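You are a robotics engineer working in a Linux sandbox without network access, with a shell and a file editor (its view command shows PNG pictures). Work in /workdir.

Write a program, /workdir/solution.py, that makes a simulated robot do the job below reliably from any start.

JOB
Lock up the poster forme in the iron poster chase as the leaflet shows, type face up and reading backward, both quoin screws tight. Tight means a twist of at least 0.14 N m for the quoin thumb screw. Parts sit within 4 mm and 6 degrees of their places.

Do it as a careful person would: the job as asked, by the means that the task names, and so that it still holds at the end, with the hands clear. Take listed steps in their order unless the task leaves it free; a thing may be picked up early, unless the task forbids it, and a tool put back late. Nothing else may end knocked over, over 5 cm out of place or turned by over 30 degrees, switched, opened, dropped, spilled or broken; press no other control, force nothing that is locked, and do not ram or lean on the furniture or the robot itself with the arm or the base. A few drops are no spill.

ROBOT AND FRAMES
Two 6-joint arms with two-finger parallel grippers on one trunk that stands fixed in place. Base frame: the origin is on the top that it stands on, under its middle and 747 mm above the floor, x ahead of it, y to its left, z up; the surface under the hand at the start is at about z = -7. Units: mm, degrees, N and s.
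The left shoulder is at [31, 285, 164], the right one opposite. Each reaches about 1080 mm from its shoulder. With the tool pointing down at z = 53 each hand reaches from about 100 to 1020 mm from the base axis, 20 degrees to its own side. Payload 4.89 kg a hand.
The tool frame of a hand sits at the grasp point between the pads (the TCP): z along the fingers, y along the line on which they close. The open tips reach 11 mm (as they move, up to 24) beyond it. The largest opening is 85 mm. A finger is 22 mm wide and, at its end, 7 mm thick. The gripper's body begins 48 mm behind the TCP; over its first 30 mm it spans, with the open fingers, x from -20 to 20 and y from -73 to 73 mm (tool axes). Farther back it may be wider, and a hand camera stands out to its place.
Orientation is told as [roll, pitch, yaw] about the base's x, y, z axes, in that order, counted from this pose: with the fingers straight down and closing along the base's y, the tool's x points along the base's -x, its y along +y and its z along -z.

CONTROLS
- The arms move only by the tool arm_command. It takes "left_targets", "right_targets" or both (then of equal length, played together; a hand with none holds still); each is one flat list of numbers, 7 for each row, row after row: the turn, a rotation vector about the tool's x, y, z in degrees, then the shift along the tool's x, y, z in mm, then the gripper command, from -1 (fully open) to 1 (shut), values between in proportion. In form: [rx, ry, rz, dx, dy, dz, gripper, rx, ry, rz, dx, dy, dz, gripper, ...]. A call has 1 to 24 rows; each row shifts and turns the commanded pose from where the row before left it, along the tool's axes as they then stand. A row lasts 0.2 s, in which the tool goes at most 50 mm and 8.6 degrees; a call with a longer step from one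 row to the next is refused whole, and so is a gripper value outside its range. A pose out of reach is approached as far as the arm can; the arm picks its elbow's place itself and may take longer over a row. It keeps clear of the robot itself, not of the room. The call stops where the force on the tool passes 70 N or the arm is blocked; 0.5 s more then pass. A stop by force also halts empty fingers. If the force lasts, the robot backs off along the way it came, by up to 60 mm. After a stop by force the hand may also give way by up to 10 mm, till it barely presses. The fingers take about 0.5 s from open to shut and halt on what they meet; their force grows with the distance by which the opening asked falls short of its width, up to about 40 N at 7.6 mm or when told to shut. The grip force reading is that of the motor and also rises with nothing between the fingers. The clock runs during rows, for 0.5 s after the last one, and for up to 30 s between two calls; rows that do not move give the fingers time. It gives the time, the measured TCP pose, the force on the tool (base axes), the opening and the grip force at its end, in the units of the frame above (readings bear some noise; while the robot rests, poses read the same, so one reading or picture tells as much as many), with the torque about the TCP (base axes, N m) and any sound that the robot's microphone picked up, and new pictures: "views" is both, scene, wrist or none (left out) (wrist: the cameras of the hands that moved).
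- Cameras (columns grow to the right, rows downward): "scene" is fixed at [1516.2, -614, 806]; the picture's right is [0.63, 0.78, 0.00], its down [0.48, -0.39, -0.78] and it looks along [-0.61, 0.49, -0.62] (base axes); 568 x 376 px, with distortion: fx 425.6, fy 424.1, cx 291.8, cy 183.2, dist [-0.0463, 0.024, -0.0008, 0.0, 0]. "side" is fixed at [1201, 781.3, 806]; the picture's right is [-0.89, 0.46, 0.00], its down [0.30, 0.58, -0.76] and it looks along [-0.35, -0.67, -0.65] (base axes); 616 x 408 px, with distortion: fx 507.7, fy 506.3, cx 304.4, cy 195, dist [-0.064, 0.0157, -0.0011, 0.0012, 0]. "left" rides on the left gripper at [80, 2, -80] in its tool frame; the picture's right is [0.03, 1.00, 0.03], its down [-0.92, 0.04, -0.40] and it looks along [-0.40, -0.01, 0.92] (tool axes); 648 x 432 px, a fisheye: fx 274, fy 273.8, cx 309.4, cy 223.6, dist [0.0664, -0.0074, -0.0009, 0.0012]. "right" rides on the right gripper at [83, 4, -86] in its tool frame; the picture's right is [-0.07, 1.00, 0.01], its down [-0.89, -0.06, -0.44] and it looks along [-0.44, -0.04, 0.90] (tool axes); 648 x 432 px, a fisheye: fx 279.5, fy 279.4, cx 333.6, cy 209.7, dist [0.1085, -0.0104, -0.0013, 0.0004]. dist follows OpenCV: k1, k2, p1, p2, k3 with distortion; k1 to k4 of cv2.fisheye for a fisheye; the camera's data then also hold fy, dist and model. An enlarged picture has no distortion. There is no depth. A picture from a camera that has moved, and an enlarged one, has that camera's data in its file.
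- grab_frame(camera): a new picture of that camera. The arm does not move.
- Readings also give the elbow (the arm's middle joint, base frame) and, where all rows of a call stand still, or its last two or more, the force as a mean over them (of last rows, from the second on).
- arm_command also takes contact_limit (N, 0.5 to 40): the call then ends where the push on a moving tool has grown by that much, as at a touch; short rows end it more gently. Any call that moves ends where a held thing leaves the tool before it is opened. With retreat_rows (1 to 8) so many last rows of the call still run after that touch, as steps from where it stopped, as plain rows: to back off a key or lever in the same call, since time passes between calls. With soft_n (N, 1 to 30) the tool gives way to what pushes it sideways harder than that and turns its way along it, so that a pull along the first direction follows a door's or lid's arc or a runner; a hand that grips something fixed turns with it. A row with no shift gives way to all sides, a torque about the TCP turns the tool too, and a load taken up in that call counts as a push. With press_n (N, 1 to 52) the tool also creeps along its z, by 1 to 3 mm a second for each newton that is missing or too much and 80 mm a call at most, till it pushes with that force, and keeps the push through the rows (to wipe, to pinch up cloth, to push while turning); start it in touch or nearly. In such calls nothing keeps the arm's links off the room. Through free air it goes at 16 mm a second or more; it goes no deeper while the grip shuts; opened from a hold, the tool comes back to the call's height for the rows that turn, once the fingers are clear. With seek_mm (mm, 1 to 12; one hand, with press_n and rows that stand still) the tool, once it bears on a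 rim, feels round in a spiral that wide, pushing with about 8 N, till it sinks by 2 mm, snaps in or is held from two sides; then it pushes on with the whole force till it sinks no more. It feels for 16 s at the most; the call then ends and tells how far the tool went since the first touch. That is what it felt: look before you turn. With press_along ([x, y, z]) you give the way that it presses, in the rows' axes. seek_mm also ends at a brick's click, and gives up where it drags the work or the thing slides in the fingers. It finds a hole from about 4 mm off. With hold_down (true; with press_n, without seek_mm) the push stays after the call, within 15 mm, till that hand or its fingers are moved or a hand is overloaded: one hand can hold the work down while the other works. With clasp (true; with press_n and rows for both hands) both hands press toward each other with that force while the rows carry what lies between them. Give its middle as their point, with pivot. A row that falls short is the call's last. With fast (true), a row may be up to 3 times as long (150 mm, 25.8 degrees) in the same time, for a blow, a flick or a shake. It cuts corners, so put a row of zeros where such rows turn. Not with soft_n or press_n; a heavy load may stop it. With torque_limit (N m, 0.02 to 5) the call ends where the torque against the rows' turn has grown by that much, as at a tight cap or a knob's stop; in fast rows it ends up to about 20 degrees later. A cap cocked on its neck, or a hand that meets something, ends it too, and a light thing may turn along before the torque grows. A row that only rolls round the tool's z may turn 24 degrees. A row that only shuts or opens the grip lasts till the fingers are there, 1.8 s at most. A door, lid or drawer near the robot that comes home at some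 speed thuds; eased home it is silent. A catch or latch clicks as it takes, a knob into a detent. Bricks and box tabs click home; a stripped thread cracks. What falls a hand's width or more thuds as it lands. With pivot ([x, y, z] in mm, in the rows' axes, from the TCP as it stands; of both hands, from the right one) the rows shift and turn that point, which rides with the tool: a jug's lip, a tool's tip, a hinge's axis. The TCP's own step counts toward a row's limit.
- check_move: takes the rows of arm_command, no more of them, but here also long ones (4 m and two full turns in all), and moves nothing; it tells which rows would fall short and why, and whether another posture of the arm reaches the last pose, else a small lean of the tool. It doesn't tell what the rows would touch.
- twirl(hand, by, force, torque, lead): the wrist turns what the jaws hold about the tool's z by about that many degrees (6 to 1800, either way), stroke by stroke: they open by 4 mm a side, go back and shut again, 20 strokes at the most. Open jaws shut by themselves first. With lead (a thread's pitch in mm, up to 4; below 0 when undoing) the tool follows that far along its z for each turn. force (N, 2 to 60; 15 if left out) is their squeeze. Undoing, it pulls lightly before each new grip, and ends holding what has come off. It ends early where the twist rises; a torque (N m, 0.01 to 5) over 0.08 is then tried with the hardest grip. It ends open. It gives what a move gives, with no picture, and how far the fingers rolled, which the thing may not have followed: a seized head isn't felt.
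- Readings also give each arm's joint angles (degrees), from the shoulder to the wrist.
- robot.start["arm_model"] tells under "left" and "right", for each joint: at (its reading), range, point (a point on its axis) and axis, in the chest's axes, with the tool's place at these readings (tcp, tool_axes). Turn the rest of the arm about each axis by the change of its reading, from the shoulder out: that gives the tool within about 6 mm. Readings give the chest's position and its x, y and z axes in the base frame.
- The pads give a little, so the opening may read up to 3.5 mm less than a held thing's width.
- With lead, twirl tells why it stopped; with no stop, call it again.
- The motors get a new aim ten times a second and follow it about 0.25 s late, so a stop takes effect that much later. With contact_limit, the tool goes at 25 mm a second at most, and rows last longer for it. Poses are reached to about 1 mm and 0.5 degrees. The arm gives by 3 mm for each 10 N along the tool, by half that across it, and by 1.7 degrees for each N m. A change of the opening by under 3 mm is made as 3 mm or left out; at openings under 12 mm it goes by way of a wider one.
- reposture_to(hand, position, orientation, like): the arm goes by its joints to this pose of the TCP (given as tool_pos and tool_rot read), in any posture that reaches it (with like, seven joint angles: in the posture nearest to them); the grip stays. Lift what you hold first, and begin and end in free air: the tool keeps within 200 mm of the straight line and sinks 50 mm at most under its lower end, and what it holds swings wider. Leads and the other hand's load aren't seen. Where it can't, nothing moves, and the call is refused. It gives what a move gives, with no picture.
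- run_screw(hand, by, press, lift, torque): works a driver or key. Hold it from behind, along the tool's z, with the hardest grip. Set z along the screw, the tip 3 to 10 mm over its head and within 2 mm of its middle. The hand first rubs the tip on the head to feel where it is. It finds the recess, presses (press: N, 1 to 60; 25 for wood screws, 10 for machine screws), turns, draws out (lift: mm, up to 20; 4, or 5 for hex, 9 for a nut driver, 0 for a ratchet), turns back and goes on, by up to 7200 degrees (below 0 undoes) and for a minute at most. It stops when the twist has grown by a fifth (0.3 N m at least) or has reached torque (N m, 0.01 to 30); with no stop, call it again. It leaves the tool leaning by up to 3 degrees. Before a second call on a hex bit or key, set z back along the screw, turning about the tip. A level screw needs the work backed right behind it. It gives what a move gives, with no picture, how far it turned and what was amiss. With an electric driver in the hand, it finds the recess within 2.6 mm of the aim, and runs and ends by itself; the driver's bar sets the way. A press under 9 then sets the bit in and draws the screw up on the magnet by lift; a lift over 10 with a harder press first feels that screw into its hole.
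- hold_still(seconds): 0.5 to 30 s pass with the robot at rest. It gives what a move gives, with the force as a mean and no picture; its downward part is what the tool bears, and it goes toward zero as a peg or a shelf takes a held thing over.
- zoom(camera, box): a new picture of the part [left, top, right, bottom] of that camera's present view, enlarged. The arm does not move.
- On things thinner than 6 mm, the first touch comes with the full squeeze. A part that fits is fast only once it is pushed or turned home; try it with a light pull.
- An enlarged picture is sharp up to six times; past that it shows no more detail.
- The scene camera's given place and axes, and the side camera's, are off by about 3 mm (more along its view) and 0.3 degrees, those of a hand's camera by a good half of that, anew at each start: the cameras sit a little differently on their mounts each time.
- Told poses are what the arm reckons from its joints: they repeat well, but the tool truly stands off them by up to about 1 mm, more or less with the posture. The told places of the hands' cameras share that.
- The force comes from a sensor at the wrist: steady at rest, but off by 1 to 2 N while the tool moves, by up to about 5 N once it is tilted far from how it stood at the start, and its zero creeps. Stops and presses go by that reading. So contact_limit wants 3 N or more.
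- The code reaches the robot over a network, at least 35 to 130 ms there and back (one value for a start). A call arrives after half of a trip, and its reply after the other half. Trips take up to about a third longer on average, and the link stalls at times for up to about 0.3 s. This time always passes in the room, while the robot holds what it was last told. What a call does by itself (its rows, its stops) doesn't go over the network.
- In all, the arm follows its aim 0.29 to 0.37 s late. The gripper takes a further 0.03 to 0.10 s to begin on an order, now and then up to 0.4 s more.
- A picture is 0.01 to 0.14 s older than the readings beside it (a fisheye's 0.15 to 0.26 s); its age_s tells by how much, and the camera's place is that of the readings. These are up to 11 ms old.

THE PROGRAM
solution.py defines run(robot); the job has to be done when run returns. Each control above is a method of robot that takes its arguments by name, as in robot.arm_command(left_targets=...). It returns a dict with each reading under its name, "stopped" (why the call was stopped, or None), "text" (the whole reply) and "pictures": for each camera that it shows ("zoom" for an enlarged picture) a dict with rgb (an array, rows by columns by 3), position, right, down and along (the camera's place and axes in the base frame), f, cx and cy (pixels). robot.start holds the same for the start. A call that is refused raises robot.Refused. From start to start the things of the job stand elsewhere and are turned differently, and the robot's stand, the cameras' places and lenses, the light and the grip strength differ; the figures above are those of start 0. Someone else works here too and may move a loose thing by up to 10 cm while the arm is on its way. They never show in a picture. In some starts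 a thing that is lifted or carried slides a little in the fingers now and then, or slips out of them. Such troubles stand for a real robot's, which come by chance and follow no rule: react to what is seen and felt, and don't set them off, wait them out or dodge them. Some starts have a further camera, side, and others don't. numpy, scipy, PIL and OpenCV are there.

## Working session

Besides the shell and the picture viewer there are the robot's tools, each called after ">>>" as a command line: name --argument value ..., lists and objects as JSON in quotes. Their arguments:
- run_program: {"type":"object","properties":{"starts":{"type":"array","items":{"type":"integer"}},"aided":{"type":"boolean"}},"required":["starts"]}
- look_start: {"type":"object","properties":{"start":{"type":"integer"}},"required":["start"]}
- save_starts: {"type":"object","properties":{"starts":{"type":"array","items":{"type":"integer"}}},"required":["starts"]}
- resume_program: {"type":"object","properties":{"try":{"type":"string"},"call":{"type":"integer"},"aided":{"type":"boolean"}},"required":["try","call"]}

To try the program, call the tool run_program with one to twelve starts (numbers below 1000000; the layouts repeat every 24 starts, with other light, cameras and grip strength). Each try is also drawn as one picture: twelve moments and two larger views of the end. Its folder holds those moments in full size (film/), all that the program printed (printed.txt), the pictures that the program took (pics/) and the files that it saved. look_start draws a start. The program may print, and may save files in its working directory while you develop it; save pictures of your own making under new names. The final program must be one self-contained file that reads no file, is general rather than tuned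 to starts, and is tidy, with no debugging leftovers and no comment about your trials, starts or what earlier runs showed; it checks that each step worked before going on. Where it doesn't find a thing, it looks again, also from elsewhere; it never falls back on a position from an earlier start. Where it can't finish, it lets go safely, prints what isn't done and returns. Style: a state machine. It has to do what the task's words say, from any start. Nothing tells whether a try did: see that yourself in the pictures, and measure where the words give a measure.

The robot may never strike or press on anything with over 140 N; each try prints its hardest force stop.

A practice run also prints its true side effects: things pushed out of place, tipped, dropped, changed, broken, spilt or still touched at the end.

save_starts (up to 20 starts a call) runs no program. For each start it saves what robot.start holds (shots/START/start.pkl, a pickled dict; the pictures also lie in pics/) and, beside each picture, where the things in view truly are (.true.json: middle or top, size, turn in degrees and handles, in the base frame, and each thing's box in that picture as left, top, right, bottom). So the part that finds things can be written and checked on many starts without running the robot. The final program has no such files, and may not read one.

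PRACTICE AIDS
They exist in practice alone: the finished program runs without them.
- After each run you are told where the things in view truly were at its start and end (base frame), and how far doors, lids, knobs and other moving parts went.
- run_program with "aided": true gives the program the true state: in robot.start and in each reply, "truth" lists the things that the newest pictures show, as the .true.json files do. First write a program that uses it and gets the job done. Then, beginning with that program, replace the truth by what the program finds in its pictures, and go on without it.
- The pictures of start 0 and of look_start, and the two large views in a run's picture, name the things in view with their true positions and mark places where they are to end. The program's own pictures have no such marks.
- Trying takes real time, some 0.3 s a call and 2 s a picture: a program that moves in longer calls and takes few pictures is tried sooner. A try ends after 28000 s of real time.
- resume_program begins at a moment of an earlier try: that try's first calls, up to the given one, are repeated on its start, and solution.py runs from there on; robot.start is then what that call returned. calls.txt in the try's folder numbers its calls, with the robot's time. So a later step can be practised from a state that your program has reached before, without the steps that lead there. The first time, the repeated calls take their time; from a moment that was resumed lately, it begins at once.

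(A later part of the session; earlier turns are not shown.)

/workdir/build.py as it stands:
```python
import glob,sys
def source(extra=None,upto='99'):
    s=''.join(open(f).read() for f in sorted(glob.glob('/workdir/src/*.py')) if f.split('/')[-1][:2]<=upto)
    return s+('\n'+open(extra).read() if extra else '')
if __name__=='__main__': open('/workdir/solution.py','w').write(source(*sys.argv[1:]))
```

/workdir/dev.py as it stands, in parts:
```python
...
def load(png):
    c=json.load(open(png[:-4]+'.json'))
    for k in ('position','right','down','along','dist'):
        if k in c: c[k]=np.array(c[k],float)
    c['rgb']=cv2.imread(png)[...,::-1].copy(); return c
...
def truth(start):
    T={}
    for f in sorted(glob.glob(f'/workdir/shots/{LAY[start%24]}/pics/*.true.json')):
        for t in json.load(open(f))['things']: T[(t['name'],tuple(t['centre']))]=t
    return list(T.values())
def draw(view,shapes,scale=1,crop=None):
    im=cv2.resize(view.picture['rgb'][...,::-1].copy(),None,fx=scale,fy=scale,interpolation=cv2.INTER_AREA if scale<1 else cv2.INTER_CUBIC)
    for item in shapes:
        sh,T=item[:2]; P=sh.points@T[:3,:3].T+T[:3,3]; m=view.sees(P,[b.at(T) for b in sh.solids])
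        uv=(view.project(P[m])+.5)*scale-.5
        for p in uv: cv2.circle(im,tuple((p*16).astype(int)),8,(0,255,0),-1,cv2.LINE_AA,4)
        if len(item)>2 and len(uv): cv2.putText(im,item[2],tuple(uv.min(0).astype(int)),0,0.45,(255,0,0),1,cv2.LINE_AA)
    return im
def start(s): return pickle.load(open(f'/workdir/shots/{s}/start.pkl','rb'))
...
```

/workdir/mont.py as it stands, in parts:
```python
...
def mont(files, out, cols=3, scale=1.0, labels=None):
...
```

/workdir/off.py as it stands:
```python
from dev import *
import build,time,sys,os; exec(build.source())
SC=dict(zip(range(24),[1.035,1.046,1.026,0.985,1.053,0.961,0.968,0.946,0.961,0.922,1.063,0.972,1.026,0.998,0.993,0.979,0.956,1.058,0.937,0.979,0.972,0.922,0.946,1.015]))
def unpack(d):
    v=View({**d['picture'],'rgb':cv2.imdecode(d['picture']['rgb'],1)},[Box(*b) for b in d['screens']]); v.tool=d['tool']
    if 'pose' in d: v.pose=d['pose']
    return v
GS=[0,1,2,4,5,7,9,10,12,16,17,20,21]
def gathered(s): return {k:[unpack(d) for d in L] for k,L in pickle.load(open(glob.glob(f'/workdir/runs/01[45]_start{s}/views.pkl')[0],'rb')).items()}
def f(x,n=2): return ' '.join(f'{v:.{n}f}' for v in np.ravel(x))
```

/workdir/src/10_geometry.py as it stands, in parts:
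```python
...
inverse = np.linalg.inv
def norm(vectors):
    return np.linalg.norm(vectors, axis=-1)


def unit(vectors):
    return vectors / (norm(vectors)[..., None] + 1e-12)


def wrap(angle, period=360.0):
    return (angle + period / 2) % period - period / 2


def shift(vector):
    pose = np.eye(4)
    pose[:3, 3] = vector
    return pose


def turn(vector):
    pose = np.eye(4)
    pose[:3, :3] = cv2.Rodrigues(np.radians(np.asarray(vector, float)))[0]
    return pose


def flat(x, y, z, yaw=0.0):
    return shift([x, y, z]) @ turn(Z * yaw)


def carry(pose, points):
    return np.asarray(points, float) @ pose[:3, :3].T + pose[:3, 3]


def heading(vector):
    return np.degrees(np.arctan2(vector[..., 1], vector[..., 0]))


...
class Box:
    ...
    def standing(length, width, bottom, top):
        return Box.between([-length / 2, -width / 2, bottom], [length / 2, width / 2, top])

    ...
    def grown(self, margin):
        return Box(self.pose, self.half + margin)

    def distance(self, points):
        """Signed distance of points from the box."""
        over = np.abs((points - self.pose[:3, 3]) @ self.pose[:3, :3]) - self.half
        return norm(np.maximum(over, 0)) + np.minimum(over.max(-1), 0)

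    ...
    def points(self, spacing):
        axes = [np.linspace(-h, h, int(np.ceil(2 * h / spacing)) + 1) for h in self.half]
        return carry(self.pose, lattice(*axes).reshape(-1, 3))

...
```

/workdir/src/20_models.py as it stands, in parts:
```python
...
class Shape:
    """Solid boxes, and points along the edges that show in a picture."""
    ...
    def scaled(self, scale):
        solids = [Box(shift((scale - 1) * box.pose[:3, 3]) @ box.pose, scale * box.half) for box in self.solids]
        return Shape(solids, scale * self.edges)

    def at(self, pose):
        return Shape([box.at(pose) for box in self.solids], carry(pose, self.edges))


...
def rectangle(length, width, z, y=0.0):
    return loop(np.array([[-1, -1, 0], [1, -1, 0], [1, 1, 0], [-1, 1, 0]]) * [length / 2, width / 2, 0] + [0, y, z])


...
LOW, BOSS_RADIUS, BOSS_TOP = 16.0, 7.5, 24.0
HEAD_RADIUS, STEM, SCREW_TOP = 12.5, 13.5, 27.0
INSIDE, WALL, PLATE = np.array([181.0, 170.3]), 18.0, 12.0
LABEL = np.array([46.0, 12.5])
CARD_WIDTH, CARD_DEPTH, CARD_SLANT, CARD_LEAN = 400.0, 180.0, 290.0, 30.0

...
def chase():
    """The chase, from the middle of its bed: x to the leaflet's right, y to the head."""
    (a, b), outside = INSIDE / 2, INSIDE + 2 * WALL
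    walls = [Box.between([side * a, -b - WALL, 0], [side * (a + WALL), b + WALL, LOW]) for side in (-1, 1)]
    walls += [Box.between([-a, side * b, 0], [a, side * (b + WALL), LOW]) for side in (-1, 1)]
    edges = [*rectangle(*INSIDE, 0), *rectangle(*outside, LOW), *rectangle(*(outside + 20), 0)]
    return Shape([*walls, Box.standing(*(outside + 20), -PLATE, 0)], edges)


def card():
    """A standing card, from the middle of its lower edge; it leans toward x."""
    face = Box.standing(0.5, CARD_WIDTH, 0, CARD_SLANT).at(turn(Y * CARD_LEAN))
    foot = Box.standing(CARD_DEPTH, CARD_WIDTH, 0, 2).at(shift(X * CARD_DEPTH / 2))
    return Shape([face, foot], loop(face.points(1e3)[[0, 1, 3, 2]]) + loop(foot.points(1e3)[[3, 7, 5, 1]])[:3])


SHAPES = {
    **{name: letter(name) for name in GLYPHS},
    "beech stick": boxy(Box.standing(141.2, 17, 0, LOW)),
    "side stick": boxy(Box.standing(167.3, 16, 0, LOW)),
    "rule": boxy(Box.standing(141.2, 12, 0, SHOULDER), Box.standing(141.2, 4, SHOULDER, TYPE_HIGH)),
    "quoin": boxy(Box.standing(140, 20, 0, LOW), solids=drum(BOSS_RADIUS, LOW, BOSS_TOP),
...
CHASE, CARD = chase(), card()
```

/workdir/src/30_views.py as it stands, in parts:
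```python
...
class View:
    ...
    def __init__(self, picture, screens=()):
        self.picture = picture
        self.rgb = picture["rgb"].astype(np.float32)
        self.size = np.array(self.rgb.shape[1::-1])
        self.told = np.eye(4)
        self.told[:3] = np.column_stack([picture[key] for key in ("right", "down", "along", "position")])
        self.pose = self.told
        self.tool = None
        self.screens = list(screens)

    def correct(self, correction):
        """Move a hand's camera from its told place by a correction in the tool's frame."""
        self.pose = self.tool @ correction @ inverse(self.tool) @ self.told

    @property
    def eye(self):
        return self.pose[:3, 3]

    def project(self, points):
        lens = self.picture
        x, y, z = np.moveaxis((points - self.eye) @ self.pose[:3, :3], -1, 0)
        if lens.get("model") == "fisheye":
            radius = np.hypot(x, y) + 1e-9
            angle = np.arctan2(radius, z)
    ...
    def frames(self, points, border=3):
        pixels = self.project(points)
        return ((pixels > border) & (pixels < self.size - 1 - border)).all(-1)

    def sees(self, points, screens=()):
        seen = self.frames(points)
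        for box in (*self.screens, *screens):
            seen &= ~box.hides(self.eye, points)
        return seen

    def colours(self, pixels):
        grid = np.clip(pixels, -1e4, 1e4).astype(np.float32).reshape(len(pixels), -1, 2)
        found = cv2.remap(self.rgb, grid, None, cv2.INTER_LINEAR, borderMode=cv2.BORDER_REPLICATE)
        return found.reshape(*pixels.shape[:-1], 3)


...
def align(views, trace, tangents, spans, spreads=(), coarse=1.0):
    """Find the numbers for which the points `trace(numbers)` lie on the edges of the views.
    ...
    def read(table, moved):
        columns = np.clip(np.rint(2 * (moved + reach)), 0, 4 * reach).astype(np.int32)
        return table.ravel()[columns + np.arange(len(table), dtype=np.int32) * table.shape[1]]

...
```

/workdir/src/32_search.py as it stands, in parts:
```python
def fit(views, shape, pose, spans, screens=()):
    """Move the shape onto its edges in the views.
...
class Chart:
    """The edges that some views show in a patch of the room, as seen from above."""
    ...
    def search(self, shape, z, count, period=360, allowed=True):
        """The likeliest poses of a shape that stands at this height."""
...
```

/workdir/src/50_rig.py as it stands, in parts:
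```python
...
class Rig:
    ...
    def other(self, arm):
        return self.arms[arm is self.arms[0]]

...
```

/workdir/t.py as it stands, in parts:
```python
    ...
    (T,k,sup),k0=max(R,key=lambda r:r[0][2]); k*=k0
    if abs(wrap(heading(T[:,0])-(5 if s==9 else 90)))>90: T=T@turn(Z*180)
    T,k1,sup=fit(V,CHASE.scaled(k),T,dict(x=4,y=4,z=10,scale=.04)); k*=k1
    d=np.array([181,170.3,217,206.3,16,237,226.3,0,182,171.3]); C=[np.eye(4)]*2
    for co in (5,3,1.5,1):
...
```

```bash
cd /workdir && sed -i 's/outside + 20/outside + 28/g' src/20_models.py && python - <<'EOF'
s=open('/workdir/t.py').read()
s=s.replace("237,226.3","245,234.3")
s=s.replace("    if abs(wrap(heading(T[:,0])-(5 if s==9 else 90)))>90: T=T@turn(Z*180)\n","""    T=max([T@turn(Z*a) for a in (0,90,180,270)],key=lambda t:V[0].colours(V[0].project(carry(t,k*(Box.standing(40,8,16,16).points(3)+Y*(94+2.5))))).mean())
    T,k1,sup=fit(V[:1],CHASE.scaled(k),T,dict(x=8,y=8,rz=2,scale=.06)); k*=k1
""")
open('/workdir/t.py','w').write(s)
EOF
python t.py
```

```text
0 785.1 -46.0 1.9 96.0 k/s 0.993 h 8.6 0.87 | 181.2 170.7 217.0 206.3 14.4 250.4 236.2 -0.9 181.7 171.4 | -0.9 -2.3 7.2 1.5 -1.2 0.2
1 701.9 -151.1 6.7 85.7 k/s 0.993 h 13.1 0.93 | 181.3 170.6 217.0 206.4 14.5 250.7 236.6 -1.2 182.0 171.4 | -1.4 0.8 1.0 0.3 2.5 -2.9
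2 785.4 -110.0 4.7 173.3 k/s 0.946 h 14.4 0.61 | 179.2 168.3 217.0 206.7 15.0 248.8 232.5 -1.4 180.3 171.5 | -2.2 -0.7 0.2 0.5 0.1 -0.1
4 756.6 -93.3 7.1 85.7 k/s 0.985 h 16.2 0.87 | 181.4 170.8 217.0 206.5 14.7 251.6 237.1 -1.8 182.0 171.3 | 0.2 -0.5 -5.4 -2.6 0.3 -3.3
5 781.5 25.9 10.9 89.5 k/s 0.989 h 13.4 0.93 | 182.0 171.4 217.0 206.4 15.1 250.6 236.1 -0.4 181.8 171.3 | -1.4 -0.0 1.7 1.7 0.6 -1.8
7 788.1 -85.7 9.7 85.6 k/s 0.985 h 18.7 0.86 | 182.1 171.4 217.0 206.7 15.2 252.1 237.2 -1.2 182.0 171.6 | -4.1 -1.9 -3.3 -1.9 0.0 -6.9
9 567.0 -239.0 7.9 3.7 k/s 0.993 h 12.9 0.95 | 181.0 170.6 217.0 206.6 14.4 251.0 237.0 -2.0 181.9 171.5 | 0.2 -0.6 -0.9 -0.9 0.2 0.2
10 752.8 -23.5 10.7 173.2 k/s 0.938 h 12.9 0.62 | 179.3 163.5 217.0 201.5 14.7 248.8 237.3 -1.2 179.8 163.9 | -3.3 1.6 -0.5 0.5 0.7 -2.0
12 770.3 19.6 6.1 88.3 k/s 0.995 h 12.8 0.83 | 181.5 170.7 217.0 206.4 14.6 251.2 236.8 -1.6 181.9 171.2 | -2.0 -0.2 0.1 0.7 -1.6 -2.9
16 763.9 -20.8 11.8 89.1 k/s 0.990 h 14.4 0.93 | 181.5 170.9 217.0 206.3 14.5 250.7 236.3 -1.3 181.8 171.3 | -1.2 -1.1 0.9 -1.0 0.1 -3.2
17 744.7 -117.1 2.8 89.7 k/s 0.992 h 12.1 0.93 | 181.2 170.5 217.0 206.3 14.5 250.7 236.4 -1.1 182.0 171.4 | -0.4 0.2 -0.2 2.1 0.7 -0.4
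20 786.7 10.4 12.9 175.0 k/s 0.938 h 13.3 0.79 | 179.3 172.2 217.0 209.8 14.7 249.2 233.5 -2.5 180.1 172.7 | -0.5 -0.6 -0.5 1.9 1.1 -4.0
21 774.8 81.0 6.9 91.9 k/s 1.100 h 12.9 0.40 | 185.1 172.7 217.0 207.5 14.0 248.3 235.4 -1.5 184.2 175.3 | 2.8 -2.4 -1.6 0.2 -3.9 -1.7
179.02 168.24 214.28 203.85 14.44 247.18 233.09 -1.36 179.42 169.12 8.48 7.98 8.40 8.51 0.43 9.62 9.49 0.48 8.09 8.34
```

```bash
cd /workdir && python - <<'EOF'
p='/workdir/src/20_models.py'; s=open(p).read()
s=s.replace("INSIDE, WALL, PLATE = np.array([181.0, 170.3]), 18.0, 12.0\nLABEL = np.array([46.0, 12.5])","INSIDE, WALL, PLATE, PLATE_THICKNESS = np.array([179.6, 169.3]), 18.0, np.array([249.2, 234.8]), 12.0")
s=s.replace("""    edges = [*rectangle(*INSIDE, 0), *rectangle(*outside, LOW), *rectangle(*(outside + 28), 0)]
    return Shape([*walls, Box.standing(*(outside + 28), -PLATE, 0)], edges)""","""    edges = [*rectangle(*(INSIDE + 0.1), 1.3), *rectangle(*(INSIDE + 0.7), LOW), *rectangle(*(outside - 0.5), LOW),
             *rectangle(*PLATE, 0)]
    return Shape([*walls, Box.standing(*PLATE, -PLATE_THICKNESS, 0)], edges)""")
open(p,'w').write(s)
p='/workdir/src/30_views.py'; s=open(p).read()
a=s.index("    def correct("); b=s.index("    @property\n    def eye")
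s=s[:a]+s[b:]
s=s.replace("        self.tool = None\n","        self.arm, self.tool = None, None\n")
open(p,'w').write(s)
EOF
cat > src/34_fixtures.py <<'EOF'
# ----------------------------------------------------------------------------
# Finding the chase and the standing cards
# ----------------------------------------------------------------------------
SCALES = np.arange(0.88, 1.13, 0.03)


def find_chase(view, low, high, z, step):
    """The pose, scale and support of the chase in one view; its label tells where the head is."""
    chart, tries = Chart([view], low, high, step), []
    for scale in SCALES:
        shape = CHASE.scaled(scale)
        for pose in chart.search(shape, z, 2, 180):
            pose, growth, support = fit([view], shape, pose, dict(x=1.7 * step, y=1.7 * step, rz=step, scale=0.02))
            tries.append((pose, scale * growth, support))
    pose, scale, support = max(tries, key=lambda one: one[2], default=(np.eye(4), 1.0, 0.0))
    label = scale * (Box.standing(40, 8, LOW, LOW).points(3) + Y * (INSIDE[1] + WALL) / 2)
    pose = max(pose, pose @ turn(Z * 180), key=lambda way: view.colours(view.project(carry(way, label))).mean())
    return pose, scale, support


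def calibrate(views, pose, scale):
    """Fit the chase, at the height that was felt, and the hands' cameras to each other.

    Returns the pose, the scale and the support, and for each arm its camera's
    correction and how far its told poses lie off.
    """
    arms = list(dict.fromkeys(view.arm for view in views))
    lenses = {view.arm: shift(carry(inverse(view.tool), view.eye)) for view in views}
    pose, growth, _ = fit(views, CHASE.scaled(scale), pose, dict(x=6, y=6, rz=1, scale=0.05))
    state = pose, scale * growth, {arm: (np.eye(4), np.zeros(3)) for arm in arms}

    def changed(numbers):
        hands = {arm: (lenses[arm] @ shift(own[:3]) @ turn(own[3:6]) @ inverse(lenses[arm]) @ state[2][arm][0],
                       state[2][arm][1] + [*own[6:], 0]) for arm, own in zip(arms, numbers[4:].reshape(-1, 8))}
        return state[0] @ flat(*numbers[:2], 0, numbers[2]), state[1] * (1 + numbers[3]), hands

    def trace(numbers):
        moved, size, hands = changed(numbers)
        return [carry(view.tool @ inverse(view.tool @ hands[view.arm][0]) @ shift(hands[view.arm][1]) @ moved,
                      size * CHASE.points[mask]) for view, mask in zip(views, seen)]

    shape = CHASE.scaled(state[1]).at(pose)
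    seen = [view.sees(shape.points, [box.grown(-0.5) for box in shape.solids]) for view in views]
    spreads = [5, 5, 1, 0.05] + [0.5, 0.5, 0.8, 0.1, 0.1, 0.1, 0.2, 0.2] * len(arms)
    for coarse in (6, 3, 1.5, 1):
        numbers, support = align(views, trace, [shape.tangents[mask] for mask in seen], [], spreads, coarse)
        state = changed(numbers)
    return state[0], state[1], support.mean(), state[2]


EOF
cat > t.py <<'EOF'
from off import *
CH={}
for s in GS:
    t=time.time(); G=gathered(s); V=G['right']+G['left']
    for h in ('right','left'):
        for v in G[h]: v.arm=h
    T0,k0,s0=find_chase(G['fixed'][0],(100,-800),(1200,800),7,5)
    T1,k1,s1=find_chase(G['chase_far'][0],T0[:3,3]-200,T0[:3,3]+200,7,3)
    T,k,s2=find_chase(V[0],T0[:3,3]-200,T0[:3,3]+200,7,3)
    tz=np.mean([t['foot_top_z'][0] for t in truth(s)]); T[2,3]=tz+12*SC[s]
    T,k,sup,H=calibrate(V,T,k); CH[s]=(T,k,H)
    print(s,f([s0,s1,s2,sup]),f([heading(x[:,0]) for x in (T0,T1,T)],0),f(T[:3,3],1),f(norm(T1[:2,3]-T[:2,3]),0),'k/s',f(k/SC[s],3),'|',*[f(carry(c,[80,0,-83])-[80,0,-83],1)+' ('+f(o[:2],1)+')' for c,o in H.values()],f(time.time()-t,1))
pickle.dump(CH,open('ch.pkl','wb'))
EOF
python t.py
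```

```text
0 0.87 0.86 0.89 0.91 96 96 96 784.6 -46.0 5.4 6 k/s 0.998 | -2.1 -2.0 2.7 (0.2 -0.6) 0.3 -1.1 -4.5 (-0.2 0.6) 5.6
1 0.83 0.92 0.88 0.91 86 86 86 701.8 -151.1 5.6 3 k/s 1.001 | -1.4 1.0 0.7 (0.0 0.1) 0.3 2.4 -3.3 (-0.0 -0.1) 5.2
2 0.83 0.88 0.92 0.94 83 83 83 783.6 -125.1 2.3 7 k/s 1.002 | -2.7 0.5 0.9 (0.1 -0.0) 0.6 1.0 0.6 (-0.1 0.0) 5.1
4 0.78 0.88 0.91 0.92 86 86 86 756.9 -93.4 2.6 19 k/s 0.996 | 1.2 -0.4 -3.1 (0.2 0.5) -1.4 0.2 -0.7 (-0.2 -0.5) 4.9
5 0.78 0.93 0.92 0.92 90 90 90 781.6 25.9 9.5 9 k/s 0.997 | -1.3 -0.0 2.2 (-0.2 0.1) 2.1 0.5 -1.2 (0.2 -0.1) 4.8
7 0.82 0.91 0.92 0.93 86 86 86 788.7 -85.7 3.4 7 k/s 1.000 | -2.2 -1.8 0.9 (0.5 0.6) -0.3 0.4 -2.4 (-0.5 -0.6) 4.9
9 0.87 0.91 0.93 0.93 4 4 4 567.0 -238.9 7.1 7 k/s 1.002 | 0.1 -0.6 -1.7 (0.1 -0.0) -0.8 0.4 -0.5 (-0.1 0.0) 4.2
10 0.83 0.90 0.89 0.90 84 83 83 751.2 -36.9 9.8 4 k/s 0.998 | -3.5 -1.5 0.4 (0.0 0.1) 0.7 0.6 -3.6 (-0.0 -0.1) 5.5
12 0.85 0.86 0.92 0.93 89 88 88 770.0 19.6 5.3 5 k/s 1.002 | -2.4 0.3 -0.5 (0.6 -0.0) -0.3 0.3 -3.4 (-0.6 0.0) 4.9
16 0.85 0.93 0.90 0.92 89 89 89 764.1 -20.8 9.5 5 k/s 0.999 | -0.8 -1.1 1.8 (0.2 0.2) -0.7 0.2 -2.3 (-0.2 -0.2) 4.8
17 0.81 0.89 0.89 0.92 90 89 90 744.7 -117.0 2.7 2 k/s 1.000 | -0.4 0.3 -1.6 (0.3 -0.1) 1.9 0.5 -1.9 (-0.3 0.1) 4.5
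20 0.84 0.89 0.90 0.91 85 85 85 785.9 2.0 11.7 1 k/s 0.996 | -0.9 -0.6 -1.5 (0.1 0.3) 1.9 1.1 -4.8 (-0.1 -0.3) 5.4
21 0.78 0.90 0.91 0.91 92 92 92 785.1 73.4 6.1 4 k/s 1.000 | -2.6 -2.4 4.3 (0.0 0.2) 2.0 0.4 -2.6 (-0.0 -0.2) 4.8
```

```bash
cd /workdir && cat >> off.py <<'EOF'
def corrected(s):
    G=gathered(s); T,k,H=pickle.load(open('/workdir/ch.pkl','rb'))[s]; d=start(s)
    M={h:inverse(G[h][0].tool)@G[h][0].told for h in H}
    for L in G.values():
        for v in L:
            if v.tool is not None:
                h=min(M,key=lambda h:np.abs(M[h]-inverse(v.tool)@v.told).sum()); v.arm=h
                v.pose=shift(-H[h][1])@v.tool@H[h][0]@inverse(v.tool)@v.told
    return G,T,k,T[2,3]-12*k
EOF
cat > t.py <<'EOF'
from off import *
ims=[]
for s in GS:
    t=time.time(); G,T,k,top=corrected(s); V=G['fixed'][:1]+G['cards']
    ch=Chart(V,T[:3,3]-750,T[:3,3]+750,8); R=[]
    for sc in np.arange(.86,1.15,.02):
        sh=CARD.scaled(sc)
        for p in ch.search(sh,top,4):
            p,g,sup=fit(V,sh,p,dict(x=12,y=20,rz=2,scale=.02)); R.append((p,sc*g,sup))
    K=[]
    for c in sorted(R,key=lambda r:-r[2]):
        if all(norm(carry(c[0],X*90)-carry(k[0],X*90))>200 for k in K):
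            p,g,sup=fit(V,CARD.scaled(c[1]),c[0],dict(x=4,y=4,rz=1,scale=.01)); K.append((p,c[1]*g,sup))
    print(s,f(time.time()-t,1),f(k),*['| '+f([*(inverse(T)@c[0])[:2,3],heading((inverse(T)@c[0])[:,0])],0)+' '+f(c[1:],3) for c in K[:3]])
    ims.append(draw(V[0],[(CARD.scaled(k[1]),k[0]) for k in K[:2]],0.55))
mont(ims,'v/a.png',5,1,GS)
EOF
python t.py
```

```text
0 4.3 1.03 | -601 9 -180 0.872 0.644 | -235 140 89 1.094 0.565 | 240 329 -90 1.093 0.587
1 4.8 1.05 | 239 327 -90 1.073 0.764 | -250 135 89 1.078 0.686 | 286 -577 90 0.925 0.496
2 3.2 1.03 | 241 321 -90 1.012 0.839 | -230 139 87 1.024 0.760 | -507 -593 179 0.924 0.688
4 3.4 1.05 | -254 143 89 1.107 0.613 | 232 662 -51 0.964 0.591 | -341 -571 90 1.025 0.467
5 3.8 0.96 | 240 321 -90 1.005 0.723 | -343 -608 90 1.163 0.568 | -201 138 88 1.016 0.571
7 4.1 0.95 | 241 327 -90 1.069 0.794 | -240 138 90 1.073 0.660 | -416 60 -180 1.030 0.464
9 4.6 0.92 | 237 332 -89 1.081 0.641 | -615 -137 60 0.931 0.464 | 81 -92 90 0.986 0.475
10 4.0 1.06 | 239 320 -90 0.997 0.710 | -268 126 90 0.988 0.620 | 216 641 -50 1.067 0.490
12 3.8 1.03 | -600 -573 1 0.928 0.844 | -253 145 90 1.095 0.676 | 238 331 -90 1.057 0.663
16 3.6 0.95 | 238 321 -90 0.995 0.748 | -273 162 89 0.993 0.622 | -106 398 94 0.916 0.532
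17 3.8 1.06 | 239 324 -90 1.045 0.721 | 81 87 -90 0.959 0.472 | 264 -607 90 1.105 0.456
20 3.6 0.97 | 240 324 -90 1.044 0.700 | -242 147 90 1.052 0.653 | 90 -198 -90 1.058 0.468
21 4.1 0.92 | 240 331 -90 1.102 0.778 | -243 134 90 1.124 0.642 | 411 -383 90 0.928 0.500
```

View /workdir/v/a.png

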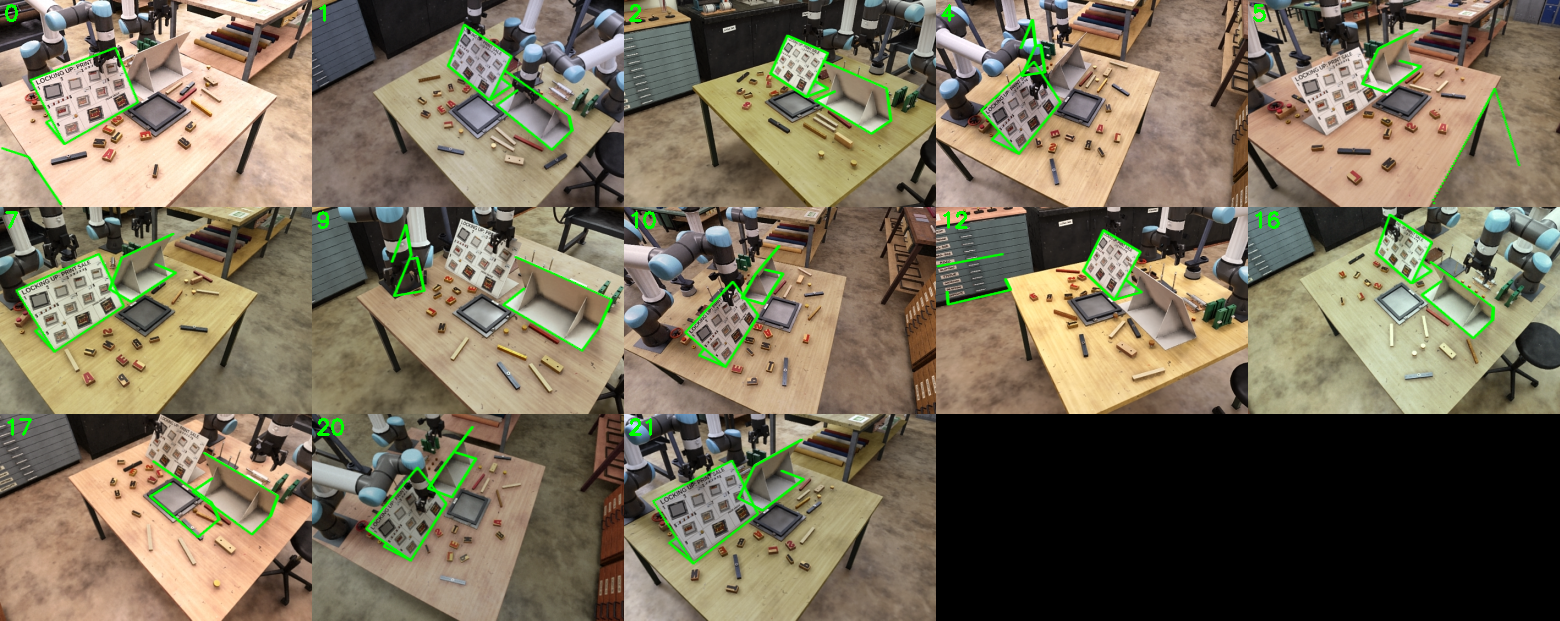

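```bash
cd /workdir && cat > t.py <<'EOF'
from off import *
I={1:[(239,327,-90,1.073),(-250,135,89,1.078)],2:[(241,321,-90,1.012),(-230,139,87,1.024)],5:[(240,321,-90,1.005),(-201,138,88,1.01)],7:[(241,327,-90,1.069),(-240,138,90,1.073)],21:[(240,331,-90,1.102),(-243,134,90,1.115)],16:[(238,321,-90,.995),(-273,162,89,.993)]}
u=(np.arange(40)+.5)[:,None]/40
def E(d):
    w,tx,tz,dp,bz,pz,x0=d; w/=2
    return np.array([([0,-w,bz],[0,w,bz]),([tx,-w,tz],[tx,w,tz]),([0,w,bz],[tx,w,tz]),([0,-w,bz],[tx,-w,tz]),([dp,-w,pz],[dp,w,pz]),([x0,w,pz],[dp,w,pz]),([x0,-w,pz],[dp,-w,pz])],float)
def pts(d): return np.vstack([a+u*(b-a) for a,b in E(d)])
ims=[]
for s in I:
    G,T,k,top=corrected(s); V=G['fixed']+G['cards']+G['survey']+G['left']+G['right']
    for x,y,yaw,sc in I[s]:
        P=T@flat(x,y,-12*k,yaw); d=np.array([400,145,251,180,0,1.5,0.])*sc
        for co in (4,2,1):
            M=[v.sees(carry(P,pts(d)),[b.at(P).grown([0,-4,-6] if i==0 else [-4,-4,-.5]) for i,b in enumerate(CARD.scaled(sc).solids)]) for v in V]
            TN=np.repeat(unit(E(d)[:,1]-E(d)[:,0]),40,0)@P[:3,:3].T
            def trace(q): return [carry(P@flat(*q[:2],0,q[2]),pts(d+q[3:10])[m])+(q[10+3*i:13+3*i] if i<2 else 0) for i,m in enumerate(M)]
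            q,sup=align(V,trace,[TN[m] for m in M],[],[3,3,1,3,3,3,3,1,1,1e-3]+[1]*6,co); P=P@flat(*q[:2],0,q[2]); d=d+q[3:10]
        print(s,f(d,1),'|',f(d/d[0]*420,1),f(sup.mean()),f(top,1))
        if s==5:
            class S: points=pts(d); solids=[]
            ims.append(draw(V[2+(yaw<0)],[(S,P)],1.2))
mont(ims,'v/a.png',2)
EOF
python t.py
```

```text
1 425.1 156.0 268.1 196.5 2.7 3.7 -0.0 | 420.0 154.1 264.9 194.1 2.6 3.7 -0.0 0.81 -7.0
1 424.3 153.8 268.9 196.1 5.1 3.2 -0.0 | 420.0 152.2 266.1 194.1 5.0 3.2 -0.0 0.85 -7.0
2 402.1 145.2 256.3 185.1 4.0 3.3 -0.0 | 420.0 151.7 267.7 193.4 4.2 3.4 -0.0 0.89 -10.0
2 402.4 147.0 254.5 185.5 6.1 3.3 0.0 | 420.0 153.5 265.7 193.7 6.4 3.5 0.0 0.89 -10.0
5 399.6 145.8 251.9 184.9 2.2 3.5 -0.0 | 420.0 153.2 264.8 194.3 2.3 3.7 -0.0 0.82 -2.0
5 398.9 146.4 252.9 185.6 3.3 3.9 0.0 | 420.0 154.2 266.3 195.4 3.4 4.1 0.0 0.80 -2.0
7 424.3 154.0 269.8 196.5 3.2 3.4 -0.0 | 420.0 152.5 267.1 194.5 3.2 3.4 -0.0 0.86 -8.0
7 425.8 155.0 268.5 196.2 3.9 2.6 0.0 | 420.0 152.9 264.8 193.6 3.8 2.6 0.0 0.85 -8.0
21 438.7 158.5 277.3 202.3 3.1 3.7 -0.0 | 420.0 151.7 265.5 193.7 3.0 3.6 -0.0 0.85 -5.0
21 438.5 160.9 273.0 203.6 3.8 3.6 -0.0 | 420.0 154.1 261.4 195.0 3.7 3.5 -0.0 0.80 -5.0
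16 394.7 145.6 248.7 183.1 2.3 3.4 -0.0 | 420.0 155.0 264.7 194.8 2.5 3.6 -0.0 0.86 -2.0
16 394.9 142.5 250.2 183.7 4.8 3.6 0.0 | 420.0 151.5 266.1 195.4 5.1 3.9 0.0 0.84 -2.0
```

View /workdir/v/a.png

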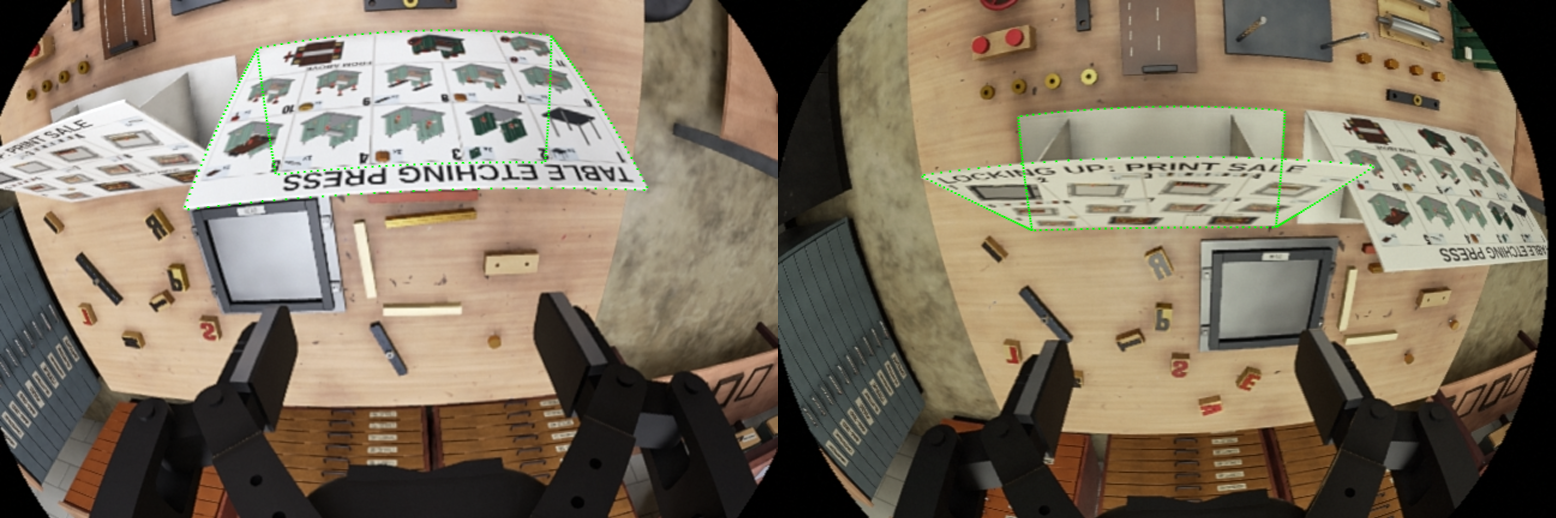

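```bash
cd /workdir && sed -n 10,20p runs/013_start5/printed.txt | cut -c1-300 | tail -9; python - <<'EOF'
p='/workdir/src/20_models.py'; s=open(p).read()
s=s.replace("400.0, 180.0, 290.0, 30.0","420.0, 194.0, 303.5, 30.2")
s=s.replace("Box.standing(0.5, CARD_WIDTH, 0, CARD_SLANT).at(turn(Y * CARD_LEAN))","Box.standing(0.5, CARD_WIDTH, 0, CARD_SLANT).at(shift(3.5 * Z) @ turn(Y * CARD_LEAN))")
s=s.replace("CARD_WIDTH, 0, 2).at","CARD_WIDTH, 0, 3.5).at")
open(p,'w').write(s)
EOF
cat >> src/34_fixtures.py <<'EOF'
def find_cards(views, around, z):
    """The standing cards near a point, as placed shapes; the first view has to show them."""
    chart, tries = Chart(views, around - 700, around + 700, 8), []
    for scale in np.arange(0.9, 1.11, 0.02):
        shape = CARD.scaled(scale)
        for pose in chart.search(shape, z, 4):
            if views[0].frames(carry(pose, shape.points)).mean() > 0.7:
                pose, growth, support = fit(views, shape, pose, dict(x=12, y=20, rz=2, scale=0.015))
                tries.append((pose, scale * growth, support))
    cards = []
    for pose, scale, _ in sorted(tries, key=lambda one: -one[2])[:16]:
        for _ in range(2):
            pose, growth, support = fit(views, CARD.scaled(scale), pose, dict(x=4, y=4, rz=0.7, scale=0.01))
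            scale *= growth
        cards.append((support, CARD.scaled(scale).at(pose)))
    kept = []
    for support, shape in sorted(cards, key=lambda one: -one[0]):
        if support > 0.6 and all(other.solids[1].distance(shape.solids[1].points(40)).min() > 0 for other in kept):
            kept.append(shape)
            shape.support = support
    return kept


EOF
cat > t.py <<'EOF'
from off import *
C={}
for s in GS:
    t=time.time(); G,T,k,top=corrected(s); V=G['fixed'][:1]+G['cards']
    K=find_cards(V,T[:3,3],top); K2=find_cards(V+G['survey'],T[:3,3],top); C[s]=[[(b.pose,b.half) for b in c.solids] for c in K2]
    print(s,f(time.time()-t,1),*['| '+f((inverse(T)@c.solids[1].pose)[:2,3],0)+' '+f([c.solids[1].half[1]/210,c.support],3) for c in K],' ## ',*['| '+f((inverse(T)@c.solids[1].pose)[:2,3],0)+' '+f([c.solids[1].half[1]/210,c.support],3) for c in K2])
pickle.dump(C,open('cards.pkl','wb'))
EOF
python t.py
```

```text
right_moment: [-0.02, -0.01, -0.01]
right_opening: 0.0
right_finger_force: 33.9
right_joint angles: [20.9, 72.1, 0.0, 17.8, 90.3, 90.0, 20.8]
right_elbow: [434.9, -268.9, 294.1]
right joints allow a turn about the tool's z of: [150.0, -190.0]
the right forearm leant on something, up to 55 N
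chest position: [-0.1, 0.0, 163.9]
chest axes: [[1.0, -0.0001, 0.001], [0.0001, 1.0, -0.0004], [-0.001, 0.0004, 1.0]]
0 10.2 | 239 229 1.035 0.619 | -234 241 1.036 0.618  ##  | 239 229 1.035 0.659 | -234 241 1.035 0.641 | -234 241 1.035 0.641
1 10.1 | -245 232 1.012 0.827 | 238 229 1.013 0.787  ##  | -243 232 1.010 0.814 | 239 229 1.013 0.764
2 8.7 | -223 232 0.961 0.838 | 421 -488 0.975 0.672  ##  | 240 229 0.959 0.913 | -222 232 0.958 0.815 | 421 -488 0.977 0.647 | 380 -494 1.046 0.604 | 381 -494 1.050 0.603
4 8.4 | 238 229 1.033 0.661  ##  | 239 229 1.033 0.680 | -259 243 1.030 0.619
5 8.4 | 239 229 0.952 0.722 | -195 231 0.951 0.707  ##  | 240 229 0.952 0.759 | -195 231 0.949 0.729
7 9.4 | -240 237 1.013 0.830 | -240 237 1.013 0.830 | 240 229 1.012 0.827 | 240 229 1.012 0.816  ##  | -241 237 1.012 0.842 | 240 229 1.012 0.834 | 240 229 1.012 0.834
9 9.8 | 239 228 1.032 0.730  ##  | 239 229 1.030 0.686 | -240 235 1.034 0.652
10 10.5 | 239 228 0.944 0.761 | -268 220 0.942 0.698  ##  | 239 229 0.944 0.767 | -269 220 0.943 0.688
12 9.5 | -581 -558 0.948 0.721 | -249 245 1.017 0.641  ##  | 240 229 1.016 0.763 | -517 -562 0.899 0.668 | -249 245 1.020 0.660
16 9.4 | 238 229 0.943 0.795 | -266 248 0.940 0.748  ##  | -266 248 0.939 0.767 | 238 230 0.942 0.752
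17 9.7 | 239 228 0.988 0.728  ##  | 239 228 0.989 0.731 | -240 236 0.990 0.662 | -240 236 0.990 0.662
20 12.8 | 239 229 0.988 0.712 | -241 243 0.993 0.675  ##  | 240 229 0.989 0.752 | -241 243 0.993 0.686
21 8.0 | 239 229 1.044 0.746 | -239 237 1.041 0.667  ##  | 240 229 1.045 0.776 | -240 237 1.047 0.676 | -240 237 1.047 0.676
```

```bash
cd /workdir && cat >> off.py <<'EOF'
def kind_of(n): return n[-1].upper() if 'letter' in n else {'beech furniture stick':'beech stick','brass rule':'rule','red side stick':'side stick','steel quoin':'quoin','quoin thumb screw':'screw'}[n]
def tpose(t,top): return flat(*t['centre'][:2],top,t['yaw'])
def cards_of(s): return [Box(*b) for c in pickle.load(open('/workdir/cards.pkl','rb'))[s] for b in c if c[1][0][1,3]>-400 and c[1][0][0,3]<900]
EOF
cat > t.py <<'EOF'
from off import *
S={}; ims=[]
for s in GS:
    G,T,k,top=corrected(s); V=G['survey']
    for v in V: v.screens+=cards_of(s)
    for t in truth(s):
        n=kind_of(t['name']); sh=SHAPES[n].scaled(k); P=tpose(t,top)
        P2,_,sup=fit(V,sh,P,dict(x=3,y=3,rz=3)); e=P2[:2,3]-P[:2,3]
        pts=carry(P2,sh.solids[0].grown([-2,-2,0]).points(3)); pts=pts[pts[:,2]>pts[:,2].max()-.1]
        c=np.vstack([v.colours(v.project(pts))[v.sees(pts)] for v in V])
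        if len(c)==0: print('unseen',s,n); continue
        rg=(c[:,0]-c[:,1])/(c.mean(1)+20); gb=(c[:,1]-c[:,2])/(c.mean(1)+20)
        S.setdefault(n,[]).append([sup,norm(e),np.median(rg),np.median(gb),np.median(c)])
for n,a in S.items(): a=np.array(a); print(n.ljust(12),' | '.join(f(np.percentile(a[:,i],[0,50,100])) for i in range(5)))
EOF
python t.py
```

```text
unseen 16 N
P            0.70 0.85 0.90 | 0.16 0.70 1.66 | 0.03 0.10 0.20 | -0.00 0.10 0.30 | 55.43 79.05 128.82
R            0.72 0.80 0.87 | 0.44 0.86 1.76 | -0.01 0.08 0.21 | -0.06 0.02 0.12 | 58.91 69.39 134.25
I            0.60 0.81 0.84 | 0.39 0.86 1.25 | -0.02 0.09 0.12 | -0.07 0.02 0.11 | 50.58 72.31 153.66
N            0.77 0.81 0.88 | 0.34 1.02 1.50 | 0.01 0.08 0.14 | -0.06 0.01 0.09 | 59.49 84.14 133.65
T            0.74 0.82 0.89 | 0.15 0.73 1.46 | -0.01 0.12 0.26 | 0.12 0.19 0.33 | 63.49 101.55 144.41
S            0.79 0.83 0.89 | 0.31 0.51 1.24 | 0.37 0.61 0.98 | -0.11 0.09 0.23 | 85.68 121.31 150.23
A            0.75 0.81 0.89 | 0.08 0.52 1.29 | 0.28 0.55 1.01 | -0.09 0.01 0.21 | 79.94 114.28 158.32
L            0.76 0.85 0.87 | 0.38 0.68 1.01 | 0.29 0.54 0.76 | 0.04 0.21 0.30 | 101.89 136.77 161.70
E            0.74 0.80 0.86 | 0.15 0.84 1.26 | 0.29 0.61 1.01 | -0.07 0.05 0.25 | 80.22 101.09 135.53
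beech stick  0.63 0.84 0.91 | 0.18 0.75 2.06 | -0.05 0.07 0.15 | 0.07 0.14 0.24 | 168.21 206.40 247.41
rule         0.62 0.70 0.77 | 0.26 0.77 1.54 | 0.03 0.20 0.32 | 0.24 0.43 0.68 | 124.93 163.30 201.23
side stick   0.75 0.90 0.93 | 0.28 0.71 1.78 | 0.55 0.66 0.81 | -0.07 0.09 0.16 | 54.63 81.00 119.29
quoin        0.67 0.88 0.92 | 0.10 0.57 2.05 | -0.14 -0.03 0.02 | -0.19 -0.10 0.02 | 41.58 113.07 171.69
screw        0.64 0.85 0.90 | 0.31 0.99 1.74 | 0.00 0.20 0.39 | 0.15 0.45 0.68 | 104.07 151.77 254.17
```

```bash
cd /workdir && cat > t.py <<'EOF'
from off import *
ims=[]
for s in GS:
    G,T,k,top=corrected(s); V=G['survey']; v=V[-1]
    c=carry(T,[350,0,0]); uv=v.project(c).astype(int); im=cv2.copyMakeBorder(v.picture['rgb'][...,::-1],150,150,150,150,0)
    ims.append(im[uv[1]:uv[1]+300,uv[0]:uv[0]+300])
mont(ims,'v/a.png',5,1,GS)
EOF
python t.py
```

```text
(no output)
```

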